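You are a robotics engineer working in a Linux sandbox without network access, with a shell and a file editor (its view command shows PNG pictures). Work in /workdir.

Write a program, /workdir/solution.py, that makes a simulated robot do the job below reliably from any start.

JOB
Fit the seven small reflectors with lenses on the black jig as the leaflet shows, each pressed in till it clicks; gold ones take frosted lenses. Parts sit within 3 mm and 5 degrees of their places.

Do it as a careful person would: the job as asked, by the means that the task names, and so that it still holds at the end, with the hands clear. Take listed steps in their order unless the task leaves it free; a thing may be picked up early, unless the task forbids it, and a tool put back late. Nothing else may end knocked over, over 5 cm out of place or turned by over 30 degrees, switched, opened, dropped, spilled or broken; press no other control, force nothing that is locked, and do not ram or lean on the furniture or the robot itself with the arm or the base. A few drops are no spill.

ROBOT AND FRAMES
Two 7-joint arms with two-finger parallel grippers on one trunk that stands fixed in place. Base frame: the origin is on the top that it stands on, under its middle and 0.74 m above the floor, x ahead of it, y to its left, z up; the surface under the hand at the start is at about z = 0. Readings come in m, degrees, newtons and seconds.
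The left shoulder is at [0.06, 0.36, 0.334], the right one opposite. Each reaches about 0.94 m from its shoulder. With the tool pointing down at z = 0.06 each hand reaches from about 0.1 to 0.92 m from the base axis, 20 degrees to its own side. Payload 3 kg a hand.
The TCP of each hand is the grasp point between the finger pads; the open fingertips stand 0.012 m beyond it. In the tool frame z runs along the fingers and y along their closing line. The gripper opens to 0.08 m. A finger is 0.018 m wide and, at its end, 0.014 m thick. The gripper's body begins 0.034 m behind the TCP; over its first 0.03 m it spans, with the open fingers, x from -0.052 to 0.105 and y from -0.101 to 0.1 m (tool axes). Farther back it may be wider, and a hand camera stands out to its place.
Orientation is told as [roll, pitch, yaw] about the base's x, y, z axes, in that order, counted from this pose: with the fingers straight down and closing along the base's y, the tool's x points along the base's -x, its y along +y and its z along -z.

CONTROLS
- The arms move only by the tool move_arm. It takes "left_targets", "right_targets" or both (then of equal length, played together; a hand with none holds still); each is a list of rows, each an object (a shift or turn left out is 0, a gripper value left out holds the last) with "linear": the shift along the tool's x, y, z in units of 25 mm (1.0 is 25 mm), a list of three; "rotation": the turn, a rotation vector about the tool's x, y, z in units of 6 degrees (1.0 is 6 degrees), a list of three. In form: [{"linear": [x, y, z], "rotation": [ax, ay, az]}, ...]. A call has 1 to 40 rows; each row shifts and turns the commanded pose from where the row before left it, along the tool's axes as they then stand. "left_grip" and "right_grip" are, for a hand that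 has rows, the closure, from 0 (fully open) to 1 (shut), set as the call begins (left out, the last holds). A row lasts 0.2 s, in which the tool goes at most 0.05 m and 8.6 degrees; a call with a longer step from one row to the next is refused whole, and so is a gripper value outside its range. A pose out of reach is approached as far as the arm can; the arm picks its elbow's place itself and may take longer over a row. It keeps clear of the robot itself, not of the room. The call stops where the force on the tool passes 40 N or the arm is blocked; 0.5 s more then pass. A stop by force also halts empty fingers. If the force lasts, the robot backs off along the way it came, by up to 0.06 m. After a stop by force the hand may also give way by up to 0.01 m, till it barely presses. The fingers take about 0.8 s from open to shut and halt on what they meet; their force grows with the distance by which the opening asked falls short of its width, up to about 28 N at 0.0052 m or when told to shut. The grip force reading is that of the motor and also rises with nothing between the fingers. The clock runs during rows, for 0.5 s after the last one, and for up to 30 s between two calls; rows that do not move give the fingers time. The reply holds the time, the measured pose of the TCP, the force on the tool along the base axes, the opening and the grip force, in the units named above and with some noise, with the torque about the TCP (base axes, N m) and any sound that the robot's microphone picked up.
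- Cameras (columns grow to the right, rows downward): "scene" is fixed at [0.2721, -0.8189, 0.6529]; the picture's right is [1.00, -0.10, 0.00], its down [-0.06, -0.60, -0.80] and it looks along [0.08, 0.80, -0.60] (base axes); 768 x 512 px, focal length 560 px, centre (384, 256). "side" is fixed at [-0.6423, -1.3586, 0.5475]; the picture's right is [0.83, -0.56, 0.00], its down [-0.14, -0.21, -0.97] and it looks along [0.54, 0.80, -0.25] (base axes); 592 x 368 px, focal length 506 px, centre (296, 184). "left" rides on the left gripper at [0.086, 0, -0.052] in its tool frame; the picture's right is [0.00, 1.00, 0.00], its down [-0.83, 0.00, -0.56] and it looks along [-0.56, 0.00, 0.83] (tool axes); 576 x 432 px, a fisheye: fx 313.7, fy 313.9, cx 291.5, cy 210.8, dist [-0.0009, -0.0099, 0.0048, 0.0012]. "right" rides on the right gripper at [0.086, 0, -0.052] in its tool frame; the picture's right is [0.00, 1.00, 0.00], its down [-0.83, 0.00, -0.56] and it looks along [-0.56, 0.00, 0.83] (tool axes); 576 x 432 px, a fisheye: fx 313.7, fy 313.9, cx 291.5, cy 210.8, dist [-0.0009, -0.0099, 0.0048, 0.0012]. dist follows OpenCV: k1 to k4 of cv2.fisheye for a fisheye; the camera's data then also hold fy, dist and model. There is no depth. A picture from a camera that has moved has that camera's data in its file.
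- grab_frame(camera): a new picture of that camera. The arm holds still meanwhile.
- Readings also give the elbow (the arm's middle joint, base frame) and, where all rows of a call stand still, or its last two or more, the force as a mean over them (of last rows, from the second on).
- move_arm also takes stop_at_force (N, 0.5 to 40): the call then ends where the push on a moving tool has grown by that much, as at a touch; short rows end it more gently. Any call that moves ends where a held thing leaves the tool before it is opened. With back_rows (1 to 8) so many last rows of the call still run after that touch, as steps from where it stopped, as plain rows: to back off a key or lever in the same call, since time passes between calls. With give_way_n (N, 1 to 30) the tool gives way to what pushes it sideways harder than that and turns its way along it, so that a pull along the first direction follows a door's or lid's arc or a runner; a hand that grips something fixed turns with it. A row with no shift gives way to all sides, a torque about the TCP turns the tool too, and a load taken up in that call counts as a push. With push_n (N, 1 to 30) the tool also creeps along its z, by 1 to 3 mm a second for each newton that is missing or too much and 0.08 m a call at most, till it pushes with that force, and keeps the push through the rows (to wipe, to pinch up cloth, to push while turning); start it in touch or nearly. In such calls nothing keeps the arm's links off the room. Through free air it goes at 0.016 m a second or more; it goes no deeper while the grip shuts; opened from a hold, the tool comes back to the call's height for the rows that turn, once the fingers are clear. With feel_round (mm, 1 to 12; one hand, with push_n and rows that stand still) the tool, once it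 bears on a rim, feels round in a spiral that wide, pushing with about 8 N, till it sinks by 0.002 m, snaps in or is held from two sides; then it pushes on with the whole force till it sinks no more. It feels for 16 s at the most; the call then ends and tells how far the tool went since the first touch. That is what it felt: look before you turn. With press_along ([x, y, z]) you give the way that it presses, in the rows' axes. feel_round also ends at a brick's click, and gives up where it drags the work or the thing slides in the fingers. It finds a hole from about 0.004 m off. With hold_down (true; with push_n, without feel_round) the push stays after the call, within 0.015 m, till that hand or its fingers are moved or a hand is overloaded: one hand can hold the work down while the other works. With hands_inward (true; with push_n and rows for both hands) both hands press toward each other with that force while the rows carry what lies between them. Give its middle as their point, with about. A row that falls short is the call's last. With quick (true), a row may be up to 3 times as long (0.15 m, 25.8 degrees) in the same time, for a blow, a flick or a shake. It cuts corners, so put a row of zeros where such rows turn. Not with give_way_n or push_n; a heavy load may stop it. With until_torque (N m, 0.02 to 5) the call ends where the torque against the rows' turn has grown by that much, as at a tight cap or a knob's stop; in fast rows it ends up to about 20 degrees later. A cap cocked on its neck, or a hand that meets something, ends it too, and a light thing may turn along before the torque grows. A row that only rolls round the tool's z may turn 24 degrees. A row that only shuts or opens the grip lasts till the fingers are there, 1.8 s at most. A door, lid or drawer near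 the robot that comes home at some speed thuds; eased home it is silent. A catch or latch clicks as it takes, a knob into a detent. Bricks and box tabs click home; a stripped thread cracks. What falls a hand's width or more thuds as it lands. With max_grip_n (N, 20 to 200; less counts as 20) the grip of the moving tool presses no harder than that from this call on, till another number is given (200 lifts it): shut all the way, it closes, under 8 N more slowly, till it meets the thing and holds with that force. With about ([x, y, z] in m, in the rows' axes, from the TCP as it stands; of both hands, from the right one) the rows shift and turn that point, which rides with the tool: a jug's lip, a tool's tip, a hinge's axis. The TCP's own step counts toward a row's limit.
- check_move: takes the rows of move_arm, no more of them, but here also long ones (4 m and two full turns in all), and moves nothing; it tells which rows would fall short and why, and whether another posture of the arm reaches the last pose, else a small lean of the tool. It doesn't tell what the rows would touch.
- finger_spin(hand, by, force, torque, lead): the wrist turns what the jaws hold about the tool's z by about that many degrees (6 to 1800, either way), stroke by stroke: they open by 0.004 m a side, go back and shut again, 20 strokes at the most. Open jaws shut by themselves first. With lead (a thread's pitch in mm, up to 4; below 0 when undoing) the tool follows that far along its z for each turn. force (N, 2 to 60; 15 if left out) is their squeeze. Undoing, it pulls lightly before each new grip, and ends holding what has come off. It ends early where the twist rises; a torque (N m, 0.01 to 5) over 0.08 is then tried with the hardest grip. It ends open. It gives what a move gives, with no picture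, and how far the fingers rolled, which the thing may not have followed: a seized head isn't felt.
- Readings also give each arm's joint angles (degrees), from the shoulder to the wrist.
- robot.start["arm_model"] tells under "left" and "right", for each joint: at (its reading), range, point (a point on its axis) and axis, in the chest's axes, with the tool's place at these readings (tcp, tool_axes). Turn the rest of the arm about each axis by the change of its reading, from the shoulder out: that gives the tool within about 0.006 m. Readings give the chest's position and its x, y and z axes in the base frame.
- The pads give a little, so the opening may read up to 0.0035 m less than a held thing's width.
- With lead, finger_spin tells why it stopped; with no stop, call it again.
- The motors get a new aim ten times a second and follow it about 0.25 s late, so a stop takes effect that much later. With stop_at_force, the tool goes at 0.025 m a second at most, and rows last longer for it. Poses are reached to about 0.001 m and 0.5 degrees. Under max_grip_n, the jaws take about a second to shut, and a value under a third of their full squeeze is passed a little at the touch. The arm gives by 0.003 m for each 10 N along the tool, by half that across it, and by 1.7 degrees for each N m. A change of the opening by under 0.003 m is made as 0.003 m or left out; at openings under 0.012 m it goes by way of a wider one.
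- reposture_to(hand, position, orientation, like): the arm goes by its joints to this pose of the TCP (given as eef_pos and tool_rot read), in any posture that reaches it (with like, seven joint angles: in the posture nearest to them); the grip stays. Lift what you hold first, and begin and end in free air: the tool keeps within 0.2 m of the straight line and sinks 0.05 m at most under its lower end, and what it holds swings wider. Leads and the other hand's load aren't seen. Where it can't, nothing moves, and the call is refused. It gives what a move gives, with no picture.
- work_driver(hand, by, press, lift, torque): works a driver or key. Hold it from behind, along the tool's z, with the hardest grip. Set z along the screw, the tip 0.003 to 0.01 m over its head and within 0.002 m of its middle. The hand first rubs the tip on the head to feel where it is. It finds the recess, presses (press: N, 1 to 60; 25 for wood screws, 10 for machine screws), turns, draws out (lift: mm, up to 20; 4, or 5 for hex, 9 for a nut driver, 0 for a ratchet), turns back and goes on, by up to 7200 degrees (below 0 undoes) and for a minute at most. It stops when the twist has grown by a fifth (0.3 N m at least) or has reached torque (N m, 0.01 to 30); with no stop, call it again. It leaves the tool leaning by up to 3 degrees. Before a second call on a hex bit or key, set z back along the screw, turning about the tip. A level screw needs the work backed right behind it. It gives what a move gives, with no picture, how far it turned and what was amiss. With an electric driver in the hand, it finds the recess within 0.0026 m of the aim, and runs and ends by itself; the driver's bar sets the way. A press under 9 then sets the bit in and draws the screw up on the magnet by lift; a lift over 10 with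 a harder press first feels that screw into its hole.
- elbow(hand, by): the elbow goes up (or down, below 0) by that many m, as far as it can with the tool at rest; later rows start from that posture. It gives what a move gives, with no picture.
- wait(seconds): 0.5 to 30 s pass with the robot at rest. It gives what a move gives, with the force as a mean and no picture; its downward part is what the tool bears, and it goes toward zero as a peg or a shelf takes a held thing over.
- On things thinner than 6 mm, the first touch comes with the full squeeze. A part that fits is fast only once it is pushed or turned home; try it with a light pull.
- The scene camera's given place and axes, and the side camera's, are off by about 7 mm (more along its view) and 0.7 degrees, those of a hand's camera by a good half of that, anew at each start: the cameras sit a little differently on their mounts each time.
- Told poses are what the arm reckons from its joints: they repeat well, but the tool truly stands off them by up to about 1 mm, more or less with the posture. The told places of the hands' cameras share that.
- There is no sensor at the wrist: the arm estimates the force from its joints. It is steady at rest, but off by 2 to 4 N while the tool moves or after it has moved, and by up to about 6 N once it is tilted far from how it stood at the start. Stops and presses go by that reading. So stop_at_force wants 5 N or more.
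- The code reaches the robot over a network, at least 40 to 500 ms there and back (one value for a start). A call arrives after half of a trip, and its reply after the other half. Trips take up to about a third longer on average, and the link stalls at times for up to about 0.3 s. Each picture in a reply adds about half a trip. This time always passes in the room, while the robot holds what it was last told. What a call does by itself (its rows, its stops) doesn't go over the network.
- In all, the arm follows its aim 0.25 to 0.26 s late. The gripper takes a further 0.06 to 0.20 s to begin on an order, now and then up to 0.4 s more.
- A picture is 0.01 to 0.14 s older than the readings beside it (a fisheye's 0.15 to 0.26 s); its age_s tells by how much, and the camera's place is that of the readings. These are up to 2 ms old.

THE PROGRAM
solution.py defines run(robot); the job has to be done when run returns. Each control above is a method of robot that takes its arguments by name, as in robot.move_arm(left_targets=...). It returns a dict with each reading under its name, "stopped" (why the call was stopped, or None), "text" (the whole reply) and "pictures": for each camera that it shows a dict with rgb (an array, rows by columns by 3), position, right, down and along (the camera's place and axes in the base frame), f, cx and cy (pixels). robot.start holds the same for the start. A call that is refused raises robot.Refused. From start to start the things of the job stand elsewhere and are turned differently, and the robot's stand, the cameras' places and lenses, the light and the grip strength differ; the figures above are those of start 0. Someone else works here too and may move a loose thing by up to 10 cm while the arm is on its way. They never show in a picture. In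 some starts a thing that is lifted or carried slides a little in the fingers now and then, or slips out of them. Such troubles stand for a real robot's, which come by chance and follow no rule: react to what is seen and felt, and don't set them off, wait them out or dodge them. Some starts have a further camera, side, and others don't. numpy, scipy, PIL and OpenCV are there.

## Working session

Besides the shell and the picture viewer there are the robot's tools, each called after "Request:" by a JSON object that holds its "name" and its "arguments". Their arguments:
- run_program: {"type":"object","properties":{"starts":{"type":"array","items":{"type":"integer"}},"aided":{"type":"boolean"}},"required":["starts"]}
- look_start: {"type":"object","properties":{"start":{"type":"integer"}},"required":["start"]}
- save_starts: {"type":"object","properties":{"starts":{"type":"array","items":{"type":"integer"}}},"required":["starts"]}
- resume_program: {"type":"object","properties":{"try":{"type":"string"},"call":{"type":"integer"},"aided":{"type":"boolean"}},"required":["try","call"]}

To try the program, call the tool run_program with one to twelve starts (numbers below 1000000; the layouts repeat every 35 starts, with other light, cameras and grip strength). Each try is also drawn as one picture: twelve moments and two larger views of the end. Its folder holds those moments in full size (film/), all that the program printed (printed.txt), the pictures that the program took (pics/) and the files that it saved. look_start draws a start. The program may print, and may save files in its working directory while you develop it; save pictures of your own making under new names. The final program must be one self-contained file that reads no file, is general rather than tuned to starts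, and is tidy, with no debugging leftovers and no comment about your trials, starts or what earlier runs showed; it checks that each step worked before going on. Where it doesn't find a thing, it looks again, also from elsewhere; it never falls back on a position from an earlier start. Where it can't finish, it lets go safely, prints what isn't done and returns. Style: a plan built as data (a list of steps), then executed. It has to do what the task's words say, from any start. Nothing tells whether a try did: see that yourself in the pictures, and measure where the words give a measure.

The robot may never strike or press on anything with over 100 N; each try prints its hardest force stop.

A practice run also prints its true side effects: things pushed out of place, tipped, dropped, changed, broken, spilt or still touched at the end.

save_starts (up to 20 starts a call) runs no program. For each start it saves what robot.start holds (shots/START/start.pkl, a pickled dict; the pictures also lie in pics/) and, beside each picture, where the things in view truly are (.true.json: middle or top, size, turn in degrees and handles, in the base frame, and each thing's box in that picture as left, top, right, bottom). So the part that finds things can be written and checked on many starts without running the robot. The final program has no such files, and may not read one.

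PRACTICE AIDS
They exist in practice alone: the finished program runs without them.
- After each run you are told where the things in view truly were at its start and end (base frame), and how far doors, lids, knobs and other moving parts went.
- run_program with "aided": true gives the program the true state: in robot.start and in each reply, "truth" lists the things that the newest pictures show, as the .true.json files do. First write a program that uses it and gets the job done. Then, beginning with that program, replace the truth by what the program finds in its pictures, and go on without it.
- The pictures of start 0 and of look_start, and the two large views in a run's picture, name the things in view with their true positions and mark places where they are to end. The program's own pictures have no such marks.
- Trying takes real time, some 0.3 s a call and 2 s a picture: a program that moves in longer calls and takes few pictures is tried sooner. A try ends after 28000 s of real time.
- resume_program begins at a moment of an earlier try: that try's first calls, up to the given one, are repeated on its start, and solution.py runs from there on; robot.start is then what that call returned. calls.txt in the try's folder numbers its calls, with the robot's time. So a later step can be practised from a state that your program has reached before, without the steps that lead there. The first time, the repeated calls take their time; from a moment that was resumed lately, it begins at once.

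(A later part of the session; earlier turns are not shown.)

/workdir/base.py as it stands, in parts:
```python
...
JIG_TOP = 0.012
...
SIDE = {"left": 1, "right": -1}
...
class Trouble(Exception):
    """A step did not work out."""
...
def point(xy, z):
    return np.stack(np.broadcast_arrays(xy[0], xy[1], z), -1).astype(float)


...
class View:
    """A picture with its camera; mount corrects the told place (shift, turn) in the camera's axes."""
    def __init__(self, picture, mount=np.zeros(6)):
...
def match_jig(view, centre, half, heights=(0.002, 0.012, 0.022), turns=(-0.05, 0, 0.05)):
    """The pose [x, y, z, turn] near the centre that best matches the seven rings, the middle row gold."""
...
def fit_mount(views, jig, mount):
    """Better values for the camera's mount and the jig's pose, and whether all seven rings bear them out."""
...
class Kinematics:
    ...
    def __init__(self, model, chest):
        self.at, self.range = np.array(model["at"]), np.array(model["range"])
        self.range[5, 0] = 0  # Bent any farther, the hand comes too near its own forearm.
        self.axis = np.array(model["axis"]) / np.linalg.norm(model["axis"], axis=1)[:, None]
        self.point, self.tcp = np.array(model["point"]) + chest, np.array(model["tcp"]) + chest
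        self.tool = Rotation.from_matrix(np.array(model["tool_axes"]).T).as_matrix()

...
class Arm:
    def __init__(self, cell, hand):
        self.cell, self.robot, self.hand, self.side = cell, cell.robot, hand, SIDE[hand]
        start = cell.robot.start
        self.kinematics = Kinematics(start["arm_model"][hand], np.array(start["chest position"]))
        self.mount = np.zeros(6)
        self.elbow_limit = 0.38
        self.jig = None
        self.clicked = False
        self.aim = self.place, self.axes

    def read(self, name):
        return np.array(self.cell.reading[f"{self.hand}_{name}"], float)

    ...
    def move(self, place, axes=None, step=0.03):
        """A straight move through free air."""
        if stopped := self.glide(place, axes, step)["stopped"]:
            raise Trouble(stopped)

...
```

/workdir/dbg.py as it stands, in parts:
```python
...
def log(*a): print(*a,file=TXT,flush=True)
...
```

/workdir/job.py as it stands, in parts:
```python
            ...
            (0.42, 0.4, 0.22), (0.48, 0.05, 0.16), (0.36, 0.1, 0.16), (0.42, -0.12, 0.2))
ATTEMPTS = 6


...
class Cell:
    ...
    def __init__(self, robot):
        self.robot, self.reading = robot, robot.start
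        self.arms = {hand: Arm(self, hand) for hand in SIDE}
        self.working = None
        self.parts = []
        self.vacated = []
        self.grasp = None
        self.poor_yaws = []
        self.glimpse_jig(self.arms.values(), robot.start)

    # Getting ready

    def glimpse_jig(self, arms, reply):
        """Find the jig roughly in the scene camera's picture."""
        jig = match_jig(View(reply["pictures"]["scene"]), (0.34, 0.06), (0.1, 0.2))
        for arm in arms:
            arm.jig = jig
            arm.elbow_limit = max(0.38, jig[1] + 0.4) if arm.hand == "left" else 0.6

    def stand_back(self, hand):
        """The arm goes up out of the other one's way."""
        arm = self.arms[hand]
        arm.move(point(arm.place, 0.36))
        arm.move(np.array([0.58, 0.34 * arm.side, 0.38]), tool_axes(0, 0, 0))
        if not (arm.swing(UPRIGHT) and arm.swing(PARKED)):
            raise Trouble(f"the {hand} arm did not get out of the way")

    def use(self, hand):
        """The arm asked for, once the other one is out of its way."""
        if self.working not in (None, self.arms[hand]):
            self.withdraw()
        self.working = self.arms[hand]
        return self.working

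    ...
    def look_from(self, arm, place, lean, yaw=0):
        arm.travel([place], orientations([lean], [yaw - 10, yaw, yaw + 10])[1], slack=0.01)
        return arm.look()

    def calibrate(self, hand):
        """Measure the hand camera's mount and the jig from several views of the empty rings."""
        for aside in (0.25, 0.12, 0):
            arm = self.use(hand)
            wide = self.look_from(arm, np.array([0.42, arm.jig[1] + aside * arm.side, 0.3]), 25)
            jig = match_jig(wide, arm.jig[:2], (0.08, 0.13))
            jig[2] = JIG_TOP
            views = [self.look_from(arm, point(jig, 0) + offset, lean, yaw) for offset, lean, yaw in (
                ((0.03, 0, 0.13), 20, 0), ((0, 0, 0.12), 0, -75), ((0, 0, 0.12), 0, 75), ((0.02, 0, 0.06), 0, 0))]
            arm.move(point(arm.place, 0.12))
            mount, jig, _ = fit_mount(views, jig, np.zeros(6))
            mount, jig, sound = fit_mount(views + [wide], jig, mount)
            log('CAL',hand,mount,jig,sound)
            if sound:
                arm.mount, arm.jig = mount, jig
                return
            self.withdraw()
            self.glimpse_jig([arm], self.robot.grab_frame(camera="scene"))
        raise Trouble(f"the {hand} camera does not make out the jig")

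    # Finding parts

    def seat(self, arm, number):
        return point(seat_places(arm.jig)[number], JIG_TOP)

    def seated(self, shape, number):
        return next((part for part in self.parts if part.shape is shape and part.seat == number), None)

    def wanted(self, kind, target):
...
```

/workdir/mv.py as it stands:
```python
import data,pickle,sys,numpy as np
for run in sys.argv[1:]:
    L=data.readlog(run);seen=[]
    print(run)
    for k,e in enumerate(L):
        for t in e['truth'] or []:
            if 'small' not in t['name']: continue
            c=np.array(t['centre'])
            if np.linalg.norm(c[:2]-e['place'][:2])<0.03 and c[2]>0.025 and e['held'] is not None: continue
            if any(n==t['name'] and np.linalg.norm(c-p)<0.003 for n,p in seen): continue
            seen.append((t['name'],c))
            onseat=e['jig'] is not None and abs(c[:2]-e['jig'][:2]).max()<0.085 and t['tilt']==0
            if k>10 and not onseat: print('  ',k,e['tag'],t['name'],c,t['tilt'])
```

Request:
{"name": "run_program", "arguments": {"starts": [37,39,41,42,45,47,48,49], "aided": true}}

```text
start 37: the program ran to its end; ended at 510 s after 394 calls; force stops 0; side effects: none; picture: runs/025_start37/film.png
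truly, at the start (base frame, m): small clear lens middle [0.255, 0.307, 0.008], turned -92.0 degrees; small clear lens middle [0.293, 0.238, 0.008], turned -92.0 degrees; small frosted lens middle [0.336, 0.306, 0.008], turned -92.0 degrees; small frosted lens middle [0.375, 0.235, 0.008], turned -92.0 degrees; small frosted lens middle [0.333, 0.169, 0.008], turned -92.0 degrees; small clear lens middle [0.211, 0.242, 0.008], turned -92.0 degrees; small clear lens middle [0.25, 0.17, 0.008], turned -92.0 degrees; small silver reflector middle [0.347, -0.278, 0.021], turned -87.0 degrees; small silver reflector middle [0.229, -0.354, 0.021], turned -87.0 degrees; small gold reflector middle [0.266, -0.283, 0.021], turned -87.0 degrees; small gold reflector middle [0.311, -0.349, 0.021], turned -87.0 degrees; small gold reflector middle [0.271, -0.418, 0.021], turned -87.0 degrees; small silver reflector middle [0.393, -0.343, 0.021], turned -87.0 degrees; small silver reflector middle [0.354, -0.413, 0.021], turned -87.0 degrees; lens fitting leaflet middle [0.62, -0.056, 0.133], turned -89.0 degrees; maroon tray middle [0.31, -0.349, 0.006], turned -87.0 degrees
truly, at the end (base frame, m): small clear lens middle [0.285, -0.03, 0.016], turned 165.0 degrees; small clear lens middle [0.285, -0.111, 0.016], turned -31.0 degrees; small frosted lens middle [0.354, 0.011, 0.016], turned -124.0 degrees; small frosted lens middle [0.356, -0.07, 0.016], turned 179.0 degrees; small frosted lens middle [0.355, -0.15, 0.016], turned -152.0 degrees; small clear lens middle [0.425, -0.031, 0.016], turned -169.0 degrees; small clear lens middle [0.424, -0.11, 0.016], turned -16.0 degrees; small silver reflector middle [0.285, -0.03, 0.031], turned -102.0 degrees; small silver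 reflector middle [0.285, -0.111, 0.031], turned -116.0 degrees; small gold reflector middle [0.354, 0.011, 0.031], turned -149.0 degrees; small gold reflector middle [0.356, -0.07, 0.031], turned -87.0 degrees; small gold reflector middle [0.355, -0.15, 0.031], turned -57.0 degrees; small silver reflector middle [0.425, -0.031, 0.031], turned -43.0 degrees; small silver reflector middle [0.424, -0.11, 0.031], turned -58.0 degrees

start 39: the program ran to its end; ended at 599 s after 414 calls; force stops 0; side effects: none; picture: runs/025_start39/film.png
truly, at the start (base frame, m): small clear lens middle [0.269, 0.533, 0.008], turned -75.0 degrees; small clear lens middle [0.325, 0.477, 0.008], turned -75.0 degrees; small frosted lens middle [0.348, 0.554, 0.008], turned -75.0 degrees; small frosted lens middle [0.405, 0.498, 0.008], turned -75.0 degrees; small frosted lens middle [0.383, 0.422, 0.008], turned -75.0 degrees; small clear lens middle [0.246, 0.458, 0.008], turned -75.0 degrees; small clear lens middle [0.304, 0.4, 0.008], turned -75.0 degrees; small silver reflector middle [0.275, -0.051, 0.021], turned -98.0 degrees; small silver reflector middle [0.145, -0.102, 0.021], turned -98.0 degrees; small gold reflector middle [0.194, -0.04, 0.021], turned -98.0 degrees; small gold reflector middle [0.226, -0.113, 0.021], turned -98.0 degrees; small gold reflector middle [0.174, -0.173, 0.021], turned -98.0 degrees; small silver reflector middle [0.307, -0.123, 0.021], turned -98.0 degrees; small silver reflector middle [0.256, -0.184, 0.021], turned -98.0 degrees; lens fitting leaflet middle [0.611, 0.173, 0.133], turned -88.0 degrees; dark green tray middle [0.326, 0.477, 0.006], turned -75.0 degrees
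truly, at the end (base frame, m): small clear lens middle [0.285, 0.221, 0.016], turned -122.0 degrees; small clear lens middle [0.424, 0.22, 0.016], turned -74.0 degrees; small frosted lens middle [0.356, 0.26, 0.016], turned -122.0 degrees; small frosted lens middle [0.355, 0.18, 0.016], turned -61.0 degrees; small frosted lens middle [0.355, 0.1, 0.016], turned -150.0 degrees; small clear lens middle [0.284, 0.14, 0.016], turned -102.0 degrees; small clear lens middle [0.425, 0.141, 0.016], turned -151.0 degrees; small silver reflector middle [0.285, 0.221, 0.031], turned -24.0 degrees; small silver reflector middle [0.284, 0.14, 0.031], turned 69.0 degrees; small gold reflector middle [0.356, 0.26, 0.031], turned 170.0 degrees; small gold reflector middle [0.355, 0.18, 0.031], turned -160.0 degrees; small gold reflector middle [0.355, 0.1, 0.031], turned -24.0 degrees; small silver reflector middle [0.424, 0.22, 0.031], turned 9.0 degrees; small silver reflector middle [0.425, 0.141, 0.031], turned 155.0 degrees

start 41: the program ran to its end; ended at 698 s after 395 calls; force stops 0; side effects: none; picture: runs/025_start41/film.png
truly, at the start (base frame, m): small clear lens middle [0.28, 0.362, 0.008], turned -80.0 degrees; small clear lens middle [0.331, 0.301, 0.008], turned -80.0 degrees; small frosted lens middle [0.36, 0.376, 0.008], turned -80.0 degrees; small frosted lens middle [0.412, 0.315, 0.008], turned -80.0 degrees; small frosted lens middle [0.384, 0.242, 0.008], turned -80.0 degrees; small clear lens middle [0.25, 0.289, 0.008], turned -80.0 degrees; small clear lens middle [0.303, 0.226, 0.008], turned -80.0 degrees; small silver reflector middle [0.383, -0.222, 0.021], turned -89.0 degrees; small silver reflector middle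 [0.263, -0.294, 0.021], turned -89.0 degrees; small gold reflector middle [0.302, -0.225, 0.021], turned -89.0 degrees; small gold reflector middle [0.345, -0.292, 0.021], turned -89.0 degrees; small gold reflector middle [0.303, -0.36, 0.021], turned -89.0 degrees; small silver reflector middle [0.427, -0.289, 0.021], turned -89.0 degrees; small silver reflector middle [0.386, -0.357, 0.021], turned -89.0 degrees; lens fitting leaflet middle [0.621, -0.061, 0.133], turned -92.0 degrees; dark green tray middle [0.332, 0.301, 0.006], turned -80.0 degrees
truly, at the end (base frame, m): small clear lens middle [0.285, 0.019, 0.016], turned -148.0 degrees; small clear lens middle [0.425, 0.019, 0.016], turned -155.0 degrees; small frosted lens middle [0.355, 0.06, 0.016], turned 175.0 degrees; small frosted lens middle [0.354, -0.02, 0.016], turned -169.0 degrees; small frosted lens middle [0.355, -0.1, 0.016], turned -155.0 degrees; small clear lens middle [0.286, -0.06, 0.016], turned -79.0 degrees; small clear lens middle [0.425, -0.06, 0.016], turned -109.0 degrees; small silver reflector middle [0.285, 0.019, 0.031], turned -74.0 degrees; small silver reflector middle [0.286, -0.06, 0.031], turned -88.0 degrees; small gold reflector middle [0.355, 0.06, 0.031], turned -149.0 degrees; small gold reflector middle [0.354, -0.02, 0.031], turned -104.0 degrees; small gold reflector middle [0.355, -0.1, 0.031], turned -76.0 degrees; small silver reflector middle [0.425, 0.019, 0.031], turned -73.0 degrees; small silver reflector middle [0.425, -0.06, 0.031], turned -73.0 degrees

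start 42: the program ran to its end; ended at 527 s after 401 calls; force stops 0; side effects: none; picture: runs/025_start42/film.png
truly, at the start (base frame, m): small clear lens middle [0.325, 0.47, 0.008], turned -102.0 degrees; small clear lens middle [0.35, 0.395, 0.008], turned -102.0 degrees; small frosted lens middle [0.405, 0.453, 0.008], turned -102.0 degrees; small frosted lens middle [0.43, 0.377, 0.008], turned -102.0 degrees; small frosted lens middle [0.377, 0.32, 0.008], turned -102.0 degrees; small clear lens middle [0.27, 0.413, 0.008], turned -102.0 degrees; small clear lens middle [0.296, 0.335, 0.008], turned -102.0 degrees; small silver reflector middle [0.291, -0.12, 0.021], turned -89.0 degrees; small silver reflector middle [0.172, -0.192, 0.021], turned -89.0 degrees; small gold reflector middle [0.21, -0.122, 0.021], turned -89.0 degrees; small gold reflector middle [0.253, -0.19, 0.021], turned -89.0 degrees; small gold reflector middle [0.212, -0.257, 0.021], turned -89.0 degrees; small silver reflector middle [0.335, -0.186, 0.021], turned -89.0 degrees; small silver reflector middle [0.295, -0.255, 0.021], turned -89.0 degrees; lens fitting leaflet middle [0.629, 0.043, 0.133], turned -89.0 degrees; dark green tray middle [0.351, 0.394, 0.006], turned -102.0 degrees
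truly, at the end (base frame, m): small clear lens middle [0.285, 0.12, 0.016], turned 108.0 degrees; small clear lens middle [0.285, 0.039, 0.016], turned -86.0 degrees; small frosted lens middle [0.355, 0.16, 0.016], turned 122.0 degrees; small frosted lens middle [0.356, 0.08, 0.016], turned -178.0 degrees; small frosted lens middle [0.355, 0.0, 0.016], turned -147.0 degrees; small clear lens middle [0.425, 0.12, 0.016], turned 168.0 degrees; small clear lens middle [0.425, 0.04, 0.016], turned -147.0 degrees; small silver reflector middle [0.285, 0.12, 0.031], turned -133.0 degrees; small silver reflector middle [0.285, 0.039, 0.031], turned 18.0 degrees; small gold reflector middle [0.355, 0.16, 0.031], turned -165.0 degrees; small gold reflector middle [0.356, 0.08, 0.031], turned -149.0 degrees; small gold reflector middle [0.355, 0.0, 0.031], turned -166.0 degrees; small silver reflector middle [0.425, 0.12, 0.031], turned -163.0 degrees; small silver reflector middle [0.425, 0.04, 0.031], turned 16.0 degrees

start 45: the program ran to its end; ended at 592 s after 405 calls; force stops 0; side effects: none; picture: runs/025_start45/film.png
truly, at the start (base frame, m): small clear lens middle [0.305, 0.458, 0.008], turned -85.0 degrees; small clear lens middle [0.35, 0.394, 0.008], turned -85.0 degrees; small frosted lens middle [0.386, 0.466, 0.008], turned -85.0 degrees; small frosted lens middle [0.433, 0.4, 0.008], turned -85.0 degrees; small frosted lens middle [0.398, 0.33, 0.008], turned -85.0 degrees; small clear lens middle [0.269, 0.388, 0.008], turned -85.0 degrees; small clear lens middle [0.316, 0.321, 0.008], turned -85.0 degrees; small silver reflector middle [0.338, -0.166, 0.021], turned -93.0 degrees; small silver reflector middle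 [0.213, -0.228, 0.021], turned -93.0 degrees; small gold reflector middle [0.257, -0.162, 0.021], turned -93.0 degrees; small gold reflector middle [0.295, -0.232, 0.021], turned -93.0 degrees; small gold reflector middle [0.248, -0.297, 0.021], turned -93.0 degrees; small silver reflector middle [0.377, -0.236, 0.021], turned -93.0 degrees; small silver reflector middle [0.331, -0.301, 0.021], turned -93.0 degrees; lens fitting leaflet middle [0.627, 0.131, 0.133], turned -90.0 degrees; dark green tray middle [0.351, 0.393, 0.006], turned -85.0 degrees
truly, at the end (base frame, m): small clear lens middle [0.284, 0.12, 0.016], turned -116.0 degrees; small clear lens middle [0.425, 0.12, 0.016], turned -72.0 degrees; small frosted lens middle [0.355, 0.16, 0.016], turned -114.0 degrees; small frosted lens middle [0.355, 0.08, 0.016], turned -174.0 degrees; small frosted lens middle [0.355, -0.001, 0.016], turned -116.0 degrees; small clear lens middle [0.286, 0.039, 0.016], turned -100.0 degrees; small clear lens middle [0.425, 0.04, 0.016], turned -115.0 degrees; small silver reflector middle [0.284, 0.12, 0.031], turned -138.0 degrees; small silver reflector middle [0.286, 0.039, 0.031], turned 26.0 degrees; small gold reflector middle [0.355, 0.16, 0.031], turned -144.0 degrees; small gold reflector middle [0.355, 0.08, 0.031], turned -166.0 degrees; small gold reflector middle [0.355, -0.001, 0.031], turned -153.0 degrees; small silver reflector middle [0.425, 0.12, 0.031], turned -93.0 degrees; small silver reflector middle [0.425, 0.04, 0.031], turned -153.0 degrees

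start 47: the program ran to its end; ended at 570 s after 423 calls; force stops 1, the hardest at 40 N; side effects: none; picture: runs/025_start47/film.png
truly, at the start (base frame, m): small clear lens middle [0.265, 0.547, 0.008], turned -70.0 degrees; small clear lens middle [0.326, 0.496, 0.008], turned -70.0 degrees; small frosted lens middle [0.341, 0.575, 0.008], turned -70.0 degrees; small frosted lens middle [0.403, 0.524, 0.008], turned -70.0 degrees; small frosted lens middle [0.388, 0.447, 0.008], turned -70.0 degrees; small clear lens middle [0.249, 0.47, 0.008], turned -70.0 degrees; small clear lens middle [0.311, 0.418, 0.008], turned -70.0 degrees; small silver reflector middle [0.303, -0.054, 0.021], turned -89.0 degrees; small silver reflector middle [0.182, -0.124, 0.021], turned -89.0 degrees; small gold reflector middle [0.222, -0.056, 0.021], turned -89.0 degrees; small gold reflector middle [0.264, -0.123, 0.021], turned -89.0 degrees; small gold reflector middle [0.221, -0.19, 0.021], turned -89.0 degrees; small silver reflector middle [0.346, -0.121, 0.021], turned -89.0 degrees; small silver reflector middle [0.304, -0.189, 0.021], turned -89.0 degrees; lens fitting leaflet middle [0.63, 0.156, 0.133], turned -91.0 degrees; dark green tray middle [0.327, 0.496, 0.006], turned -70.0 degrees
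truly, at the end (base frame, m): small clear lens middle [0.286, 0.22, 0.016], turned -117.0 degrees; small clear lens middle [0.426, 0.22, 0.016], turned -70.0 degrees; small frosted lens middle [0.356, 0.26, 0.016], turned -116.0 degrees; small frosted lens middle [0.355, 0.181, 0.016], turned -66.0 degrees; small frosted lens middle [0.355, 0.1, 0.016], turned -163.0 degrees; small clear lens middle [0.285, 0.14, 0.016], turned -116.0 degrees; small clear lens middle [0.424, 0.14, 0.016], turned -143.0 degrees; small silver reflector middle [0.286, 0.22, 0.031], turned -136.0 degrees; small silver reflector middle [0.285, 0.14, 0.031], turned -150.0 degrees; small gold reflector middle [0.356, 0.26, 0.031], turned 74.0 degrees; small gold reflector middle [0.355, 0.181, 0.031], turned 5.0 degrees; small gold reflector middle [0.355, 0.1, 0.031], turned -165.0 degrees; small silver reflector middle [0.426, 0.22, 0.031], turned -134.0 degrees; small silver reflector middle [0.424, 0.14, 0.031], turned 7.0 degrees
TROUBLE 378 ('fit', 'silver', 4) the fingers missed the reflector

start 48: the program ran to its end; ended at 617 s after 426 calls; force stops 0; side effects: none; picture: runs/025_start48/film.png
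truly, at the start (base frame, m): small clear lens middle [0.249, 0.536, 0.008], turned -73.0 degrees; small clear lens middle [0.307, 0.482, 0.008], turned -73.0 degrees; small frosted lens middle [0.327, 0.56, 0.008], turned -73.0 degrees; small frosted lens middle [0.386, 0.505, 0.008], turned -73.0 degrees; small frosted lens middle [0.367, 0.429, 0.008], turned -73.0 degrees; small clear lens middle [0.229, 0.46, 0.008], turned -73.0 degrees; small clear lens middle [0.289, 0.404, 0.008], turned -73.0 degrees; small silver reflector middle [0.305, -0.033, 0.021], turned -108.0 degrees; small silver reflector middle [0.168, -0.061, 0.021], turned -108.0 degrees; small gold reflector middle [0.227, -0.009, 0.021], turned -108.0 degrees; small gold reflector middle [0.246, -0.086, 0.021], turned -108.0 degrees; small gold reflector middle [0.185, -0.137, 0.021], turned -108.0 degrees; small silver reflector middle [0.325, -0.11, 0.021], turned -108.0 degrees; small silver reflector middle [0.264, -0.161, 0.021], turned -108.0 degrees; lens fitting leaflet middle [0.624, 0.168, 0.133], turned -90.0 degrees; dark green tray middle [0.308, 0.482, 0.006], turned -73.0 degrees
truly, at the end (base frame, m): small clear lens middle [0.285, 0.22, 0.016], turned 104.0 degrees; small clear lens middle [0.425, 0.219, 0.016], turned -73.0 degrees; small frosted lens middle [0.355, 0.259, 0.016], turned -119.0 degrees; small frosted lens middle [0.356, 0.18, 0.016], turned -174.0 degrees; small frosted lens middle [0.355, 0.1, 0.016], turned -147.0 degrees; small clear lens middle [0.285, 0.14, 0.016], turned -76.0 degrees; small clear lens middle [0.425, 0.14, 0.016], turned -88.0 degrees; small silver reflector middle [0.285, 0.22, 0.031], turned -125.0 degrees; small silver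 reflector middle [0.285, 0.14, 0.031], turned -77.0 degrees; small gold reflector middle [0.355, 0.259, 0.031], turned -154.0 degrees; small gold reflector middle [0.356, 0.18, 0.031], turned -166.0 degrees; small gold reflector middle [0.355, 0.1, 0.031], turned 178.0 degrees; small silver reflector middle [0.425, 0.219, 0.031], turned 13.0 degrees; small silver reflector middle [0.425, 0.14, 0.031], turned 162.0 degrees
TROUBLE 144 ('fit', 'clear', 6) the fingers met something beside the lens

start 49: the program ran to its end; ended at 587 s after 391 calls; force stops 0; side effects: none; picture: runs/025_start49/film.png
truly, at the start (base frame, m): small clear lens middle [0.257, 0.367, 0.008], turned -94.0 degrees; small clear lens middle [0.292, 0.296, 0.008], turned -94.0 degrees; small frosted lens middle [0.338, 0.361, 0.008], turned -94.0 degrees; small frosted lens middle [0.374, 0.289, 0.008], turned -94.0 degrees; small frosted lens middle [0.328, 0.225, 0.008], turned -94.0 degrees; small clear lens middle [0.21, 0.303, 0.008], turned -94.0 degrees; small clear lens middle [0.246, 0.23, 0.008], turned -94.0 degrees; small silver reflector middle [0.371, -0.261, 0.021], turned -98.0 degrees; small silver reflector middle [0.242, -0.312, 0.021], turned -98.0 degrees; small gold reflector middle [0.291, -0.25, 0.021], turned -98.0 degrees; small gold reflector middle [0.323, -0.324, 0.021], turned -98.0 degrees; small gold reflector middle [0.271, -0.384, 0.021], turned -98.0 degrees; small silver reflector middle [0.404, -0.334, 0.021], turned -98.0 degrees; small silver reflector middle [0.353, -0.395, 0.021], turned -98.0 degrees; lens fitting leaflet middle [0.62, -0.075, 0.133], turned -91.0 degrees; maroon tray middle [0.322, -0.324, 0.006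], turned -98.0 degrees
truly, at the end (base frame, m): small clear lens middle [0.285, 0.02, 0.016], turned -50.0 degrees; small clear lens middle [0.285, -0.06, 0.016], turned -80.0 degrees; small frosted lens middle [0.354, 0.06, 0.016], turned 146.0 degrees; small frosted lens middle [0.355, -0.02, 0.016], turned 176.0 degrees; small frosted lens middle [0.355, -0.1, 0.016], turned -153.0 degrees; small clear lens middle [0.425, 0.02, 0.016], turned -155.0 degrees; small clear lens middle [0.426, -0.06, 0.016], turned -79.0 degrees; small silver reflector middle [0.285, 0.02, 0.031], turned -84.0 degrees; small silver reflector middle [0.285, -0.06, 0.031], turned -8.0 degrees; small gold reflector middle [0.354, 0.06, 0.031], turned -158.0 degrees; small gold reflector middle [0.355, -0.02, 0.031], turned -97.0 degrees; small gold reflector middle [0.355, -0.1, 0.031], turned -97.0 degrees; small silver reflector middle [0.425, 0.02, 0.031], turned -83.0 degrees; small silver reflector middle [0.426, -0.06, 0.031], turned 23.0 degrees
```

```bash
cd /workdir && cat > summ.py <<'EOF'
import sys,re,numpy as np
for run in sys.argv[1:]:
    L=open(run+'/log.txt').read().splitlines()
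    early=[float(l.split()[1]) for l in L if l.startswith('EARLY')]
    held=[re.findall(r'-?\d+\.\d*',l) for l in L if l.startswith('HELD')]
    held=np.array([[float(v) for v in h[:3]] for h in held]).reshape(-1,3)
    pr=[l for l in L if l.startswith('PRESSED')]
    print(run[5:],'early',early,'held max xy %.1f z %.1f'%(np.hypot(*held[:,:2].T).max(),abs(held[:,2]).max()) if len(held) else '',
      'again',sum(l.startswith('AGAIN') for l in L),'refused',sum(l.startswith('REFUSED') for l in L),'cal',[l.split()[-1] for l in L if l.startswith('CAL')],'unreal',sum(l.endswith('False') for l in pr),[l[8:] for l in L if l.startswith('TROUBLE')])
EOF
python summ.py runs/025_* ; python mv.py runs/025_* | grep -v "0.021\] 0$" | head -60; python data.py runs/025_*; du -sh runs ds; df -h . | tail -1
```

```text
025_start37 early [0.1, -0.1, -0.1, 0.1, 0.0, 0.0, 0.1] held max xy 1.0 z 3.2 again 0 refused 0 cal ['True', 'True'] unreal 1 []
025_start39 early [-0.2, -0.2, -0.2, 0.2, -0.3, -0.2, 0.0] held max xy 1.1 z 0.8 again 0 refused 2 cal ['True', 'True'] unreal 1 []
025_start41 early [-0.2, -0.2, -0.3, 0.2, 0.1, -0.2, 0.1] held max xy 2.9 z 1.2 again 2 refused 0 cal ['True', 'True'] unreal 0 []
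025_start42 early [0.0, 0.1, -0.2, -0.2, 0.0, -0.3, 0.3] held max xy 1.3 z 0.5 again 0 refused 0 cal ['True', 'True'] unreal 1 []
025_start45 early [-0.2, -0.2, 0.1, 0.4, -0.5, -0.3, -0.1] held max xy 1.7 z 0.5 again 0 refused 0 cal ['True', 'True'] unreal 1 []
025_start47 early [-0.2, 0.0, -4.2, -0.2, 0.0, -0.2, -0.4] held max xy 1.2 z 4.5 again 0 refused 0 cal ['True', 'True'] unreal 0 ["('fit', 'silver', 4) the fingers missed the reflector"]
025_start48 early [-0.2, -0.3, -0.4, -0.4, -0.3, -0.3, -0.6] held max xy 1.4 z 0.8 again 0 refused 0 cal ['True', 'True'] unreal 0 ["('fit', 'clear', 6) the fingers met something beside the lens"]
025_start49 early [-0.2, -0.1, -0.1, -0.2, -0.2, 0.0, -0.2] held max xy 1.3 z 0.8 again 1 refused 0 cal ['True', 'True'] unreal 1 []
runs/025_start37
runs/025_start39
runs/025_start41
   14 go_to_part<fit small frosted lens [0.401 0.256 0.008] 0
runs/025_start42
runs/025_start45
runs/025_start47
runs/025_start48
   24 look_from<search small clear lens [0.269 0.411 0.008] 0
runs/025_start49
   24 lay_lens<fit small clear lens [0.221 0.24  0.008] 0
836
411M	runs
273M	ds
/dev/vda        252G  2.4G   79G   3% /
```

View /workdir/runs/025_start47/film.png

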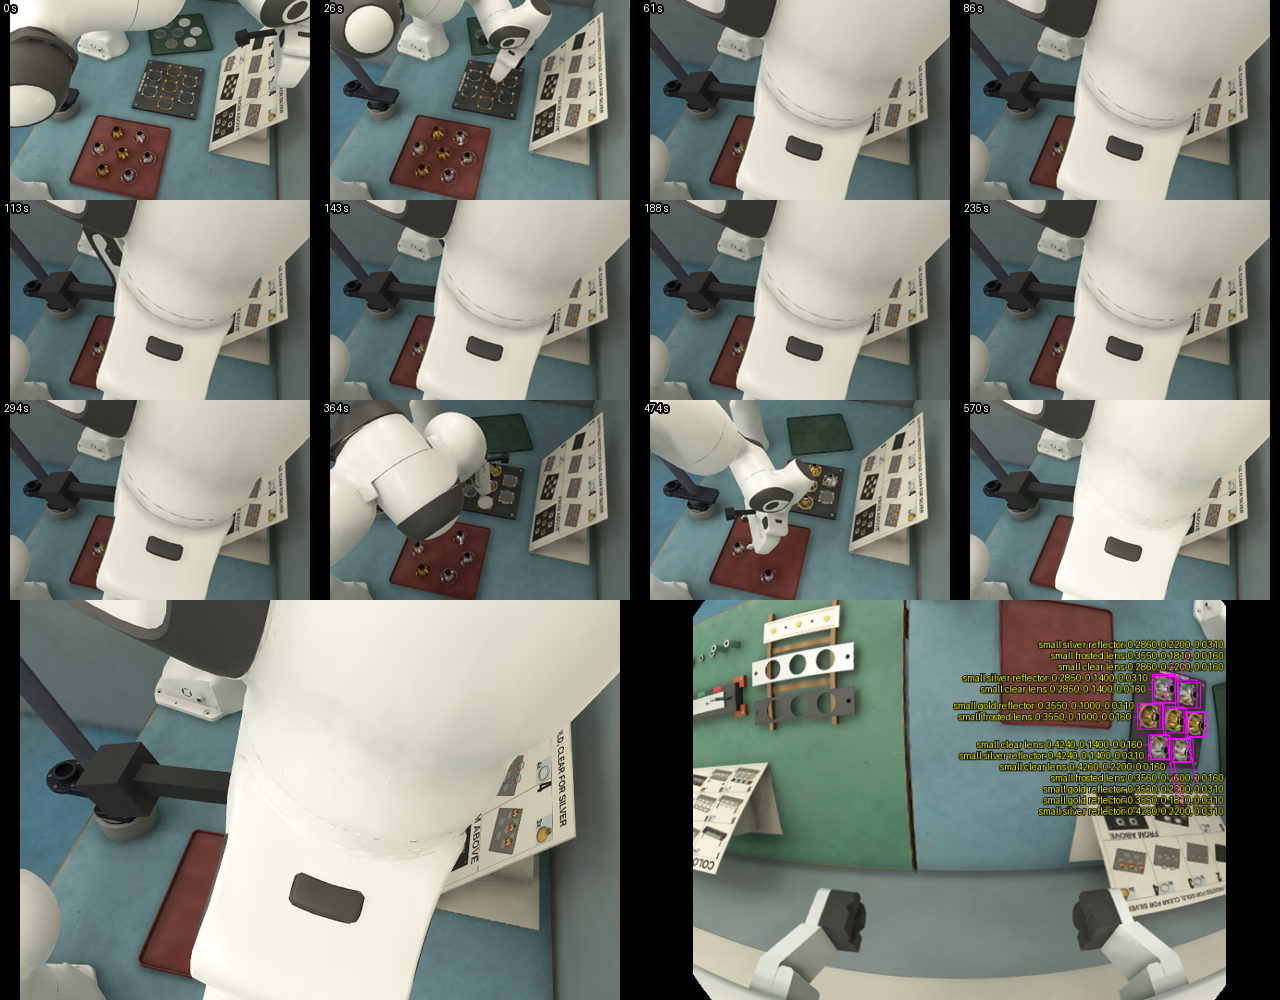

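```bash
cd /workdir && for s in 37 41 47; do echo == $s; grep -E "^(HELD|EARLY|INHAND|AGAIN|TROUBLE)" runs/025_start$s/log.txt | awk '{printf "%s | ", $0} END {print ""}' | sed 's/INHAND [^|]*| //g' | cut -c1-900; done; grep -h REFUSED runs/025_start39/log.txt | cut -c1-400; python mv.py runs/025_start47 runs/025_start41; grep -n -B8 TROUBLE runs/025_start47/log.txt | cut -c1-190
```

```text
== 37
HELD [-0.9 -0.  -0.1] 0 | HELD [-0.6  0.4 -0.1] 0 | HELD [-0.7  0.2 -3.2] 0 | HELD [-0.4 -0.1 -0.2] 0 | HELD [-0.7  0.2 -0.2] 0 | HELD [-0.7 -0.1  0.3] 0 | HELD [-0.1 -0.1  0.1] 0 | HELD [0.2 0.  0.3] 0 | EARLY 0.1 | HELD [-0.3  0.2  0.3] 0 | EARLY -0.1 | HELD [ 0.2 -0.2  0. ] 0 | EARLY -0.1 | HELD [ 0.1 -0.2 -0.4] 0 | EARLY 0.1 | HELD [-0.1 -1.   0.5] 0 | EARLY 0.0 | HELD [-0.2  0.4 -0.2] 0 | EARLY 0.0 | HELD [ 0.1 -0.   0.5] 0 | EARLY 0.1 | 
== 41
HELD [0.4 0.7 0.3] 0 | AGAIN frosted [0.4124 0.3137 0.004 ] | HELD [0.7 1.  0.2] 0 | AGAIN frosted [0.3547 0.0648 0.012 ] | HELD [ 0.1  0.8 -0.9] 0 | HELD [ 0.3  0.4 -0.3] 0 | HELD [ 0.1  0.7 -0.3] 0 | HELD [ 0.4  0.8 -0.3] 0 | HELD [ 0.6  2.8 -1.2] 2 | HELD [-0.6  0.  -0.3] 0 | EARLY -0.2 | HELD [-0.6  0.   0.6] 0 | EARLY -0.2 | HELD [-0.5 -0.2  0.7] 0 | EARLY -0.3 | HELD [-0.3  0.5 -0.1] 0 | EARLY 0.2 | HELD [-0.3  0.8  0.3] 0 | EARLY 0.1 | HELD [0.4 0.8 0.3] 0 | EARLY -0.2 | HELD [-0.6 -0.4  0.1] 0 | EARLY 0.1 | 
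== 47
HELD [-0.6 -0.2  0.5] 0 | HELD [ 0.2 -0.   0.1] 0 | HELD [-0.5 -0.3  0.1] 0 | HELD [-0.1 -0.3 -0.1] 0 | HELD [0.1 0.5 0.2] 0 | HELD [-0.3 -1.2  0.2] 0 | HELD [-0.7 -0.9 -0.2] 0 | HELD [0.1 0.  0.4] 0 | EARLY -0.2 | HELD [ 0.7 -0.3 -0.1] 0 | EARLY 0.0 | HELD [-0.1  1.2  4.5] 1 | EARLY -4.2 | HELD [ 0.9  0.3 -0.1] 0 | EARLY -0.2 | HELD [ 0.4  0.6 -0.2] 0 | EARLY 0.0 | HELD [ 1.  -0.3  0.3] 0 | EARLY -0.2 | TROUBLE ('fit', 'silver', 4) the fingers missed the reflector | HELD [-0.2  0.1 -0.2] 0 | EARLY -0.4 | 
REFUSED it found no way there; nothing moved [ 32.  22.  31. 130.   5.  70.  13.] [ 42.  59.  44.  77. -41. 101.   2.]
REFUSED it found no way there; nothing moved [ 32.  22.  31. 130.   5.  70.  13.] [ 56.  51.  22.  78. -26.  95.  -6.]
runs/025_start47
   52 look_from<search small silver reflector [ 0.255 -0.17   0.021] 0
runs/025_start41
   14 go_to_part<fit small frosted lens [0.401 0.256 0.008] 0
412-LOOK 50 press_in<fit
413-PRESSED [0.0001 0.0005 0.0024] 0.34329956482563695 True
414-373 swing<travel t 502.5 [0.3349, -0.1893, 0.0995] [0.3, 29.9, 0.0] F [-2.7, -0.8, -2.4] op 0.0795 0.0   J [-15   7  41 152  11  51  17]
415-374 go_to_part<fit t 503.6 [0.335, -0.1889, 0.0995] [0.2, 29.9, -0.1] F [-2.7, -0.9, -2.4] op 0.0795 0.0   J [-15   7  41 152  11  51  17]
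416-LOOK 51 go_to_part<fit
417-376 take<fit t 505.6 [0.3134, -0.1888, 0.0632] [0.2, 30.0, -0.1] F [-1.2, -1.6, -1.2] op 0.0795 0.0   J [-14  13  39 155   8  43  20]
418-377 lower<take t 507.5 [0.305, -0.189, 0.0456] [0.2, 30.0, 0.0] F [-1.2, 0.3, -0.8] op 0.0795 0.0   J [-12  16  38 155   6  39  22]
419-378 set_opening<take t 508.9 [0.3051, -0.189, 0.0456] [0.2, 30.0, 0.0] F [-1.1, 0.2, -0.9] op 0.0 28.3   J [-12  16  38 155   6  39  22]
420:TROUBLE ('fit', 'silver', 4) the fingers missed the reflector
```

```bash
cd /workdir && python - <<'EOF'
s=open('job.py').read()
old=s[s.index("        self.glimpse_jig(self.arms.values(), robot.start)"):s.index("    def stand_back(")]
s=s.replace(old,'''
    # Getting ready

''')
s=s.replace('''        self.arms = {hand: Arm(self, hand) for hand in SIDE}
''','''        jig = match_jig(View(robot.start["pictures"]["scene"]), *JIG_AREA)
        self.arms = {hand: Arm(self, hand, jig) for hand in SIDE}
''')
old=s[s.index("    def calibrate("):s.index("    # Finding parts")]
s=s.replace(old,'''    def calibrate(self, hand):
        """Measure the hand camera's mount and the jig from several views of the empty rings."""
        arm = self.use(hand)
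        for aside, area in ((0.25, (arm.jig[:2], (0.08, 0.13))), (0.12, JIG_AREA), (0, JIG_AREA)):
            wide = self.look_from(arm, np.array([0.42, arm.jig[1] + aside * arm.side, 0.3]), 25)
            jig = match_jig(wide, *area)
            jig[2] = JIG_TOP
            views = [self.look_from(arm, point(jig, 0) + offset, lean, yaw) for offset, lean, yaw in RING_VIEWS]
            arm.move(point(arm.place, 0.12))
            mount, jig, _ = fit_mount(views, jig, np.zeros(6))
            mount, jig, sound = fit_mount(views + [wide], jig, mount)
            log('CAL',hand,mount,jig,sound)
            if sound:
                arm.mount, arm.jig = mount, jig
                return
        raise Trouble(f"the {hand} camera does not make out the jig")

''')
s=s.replace('''ATTEMPTS = 6
''','''# Where a hand stands to look at the jig: offset from its middle (m), lean and yaw.
RING_VIEWS = (((0.03, 0, 0.13), 20, 0), ((0, 0, 0.12), 0, -75), ((0, 0, 0.12), 0, 75), ((0.02, 0, 0.06), 0, 0))
JIG_AREA = (0.34, 0.06), (0.1, 0.2)  # The middle and half the size of the top between the arms and the leaflet.
ATTEMPTS = 6
''')
open('job.py','w').write(s)
b=open('base.py').read()
b=b.replace("    def __init__(self, cell, hand):","    def __init__(self, cell, hand, jig):")
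b=b.replace('''        self.mount = np.zeros(6)
        self.elbow_limit = 0.38
        self.jig = None
''','''        self.mount, self.jig = np.zeros(6), jig
        self.elbow_limit = max(0.38, jig[1] + 0.4) if hand == "left" else 0.6
''')
open('base.py','w').write(b)
EOF
cat base.py parts.py dbg.py job.py > solution.py && sed -n 40,75p job.py
```

```text
    points = places[:, None] + np.r_[HAND_BODY, fingers] @ axes.transpose(0, 2, 1)
    least = points[:, :len(HAND_BODY), 2].min(1) - JIG_TOP
    for part in parts:
        offsets = points - part.foot
        aside = np.linalg.norm(offsets[..., :2], axis=-1) - np.interp(offsets[..., 2], *part.shape.profile)
        least = np.minimum(least, np.maximum(aside, offsets[..., 2] - part.shape.height).min(1))
    return np.where(least > 0.002, 4 * np.maximum(0, 1 - least / 0.008), np.inf)


class Cell:
    """The robot, what it knows of the parts, and the steps of the job."""

    def __init__(self, robot):
        self.robot, self.reading = robot, robot.start
        jig = match_jig(View(robot.start["pictures"]["scene"]), *JIG_AREA)
        self.arms = {hand: Arm(self, hand, jig) for hand in SIDE}
        self.working = None
        self.parts = []
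        self.vacated = []
        self.grasp = None
        self.poor_yaws = []

    # Getting ready

    def stand_back(self, hand):
        """The arm goes up out of the other one's way."""
        arm = self.arms[hand]
        arm.move(point(arm.place, 0.36))
        arm.move(np.array([0.58, 0.34 * arm.side, 0.38]), tool_axes(0, 0, 0))
        if not (arm.swing(UPRIGHT) and arm.swing(PARKED)):
            raise Trouble(f"the {hand} arm did not get out of the way")

    def use(self, hand):
        """The arm asked for, once the other one is out of its way."""
        if self.working not in (None, self.arms[hand]):
            self.withdraw()
```

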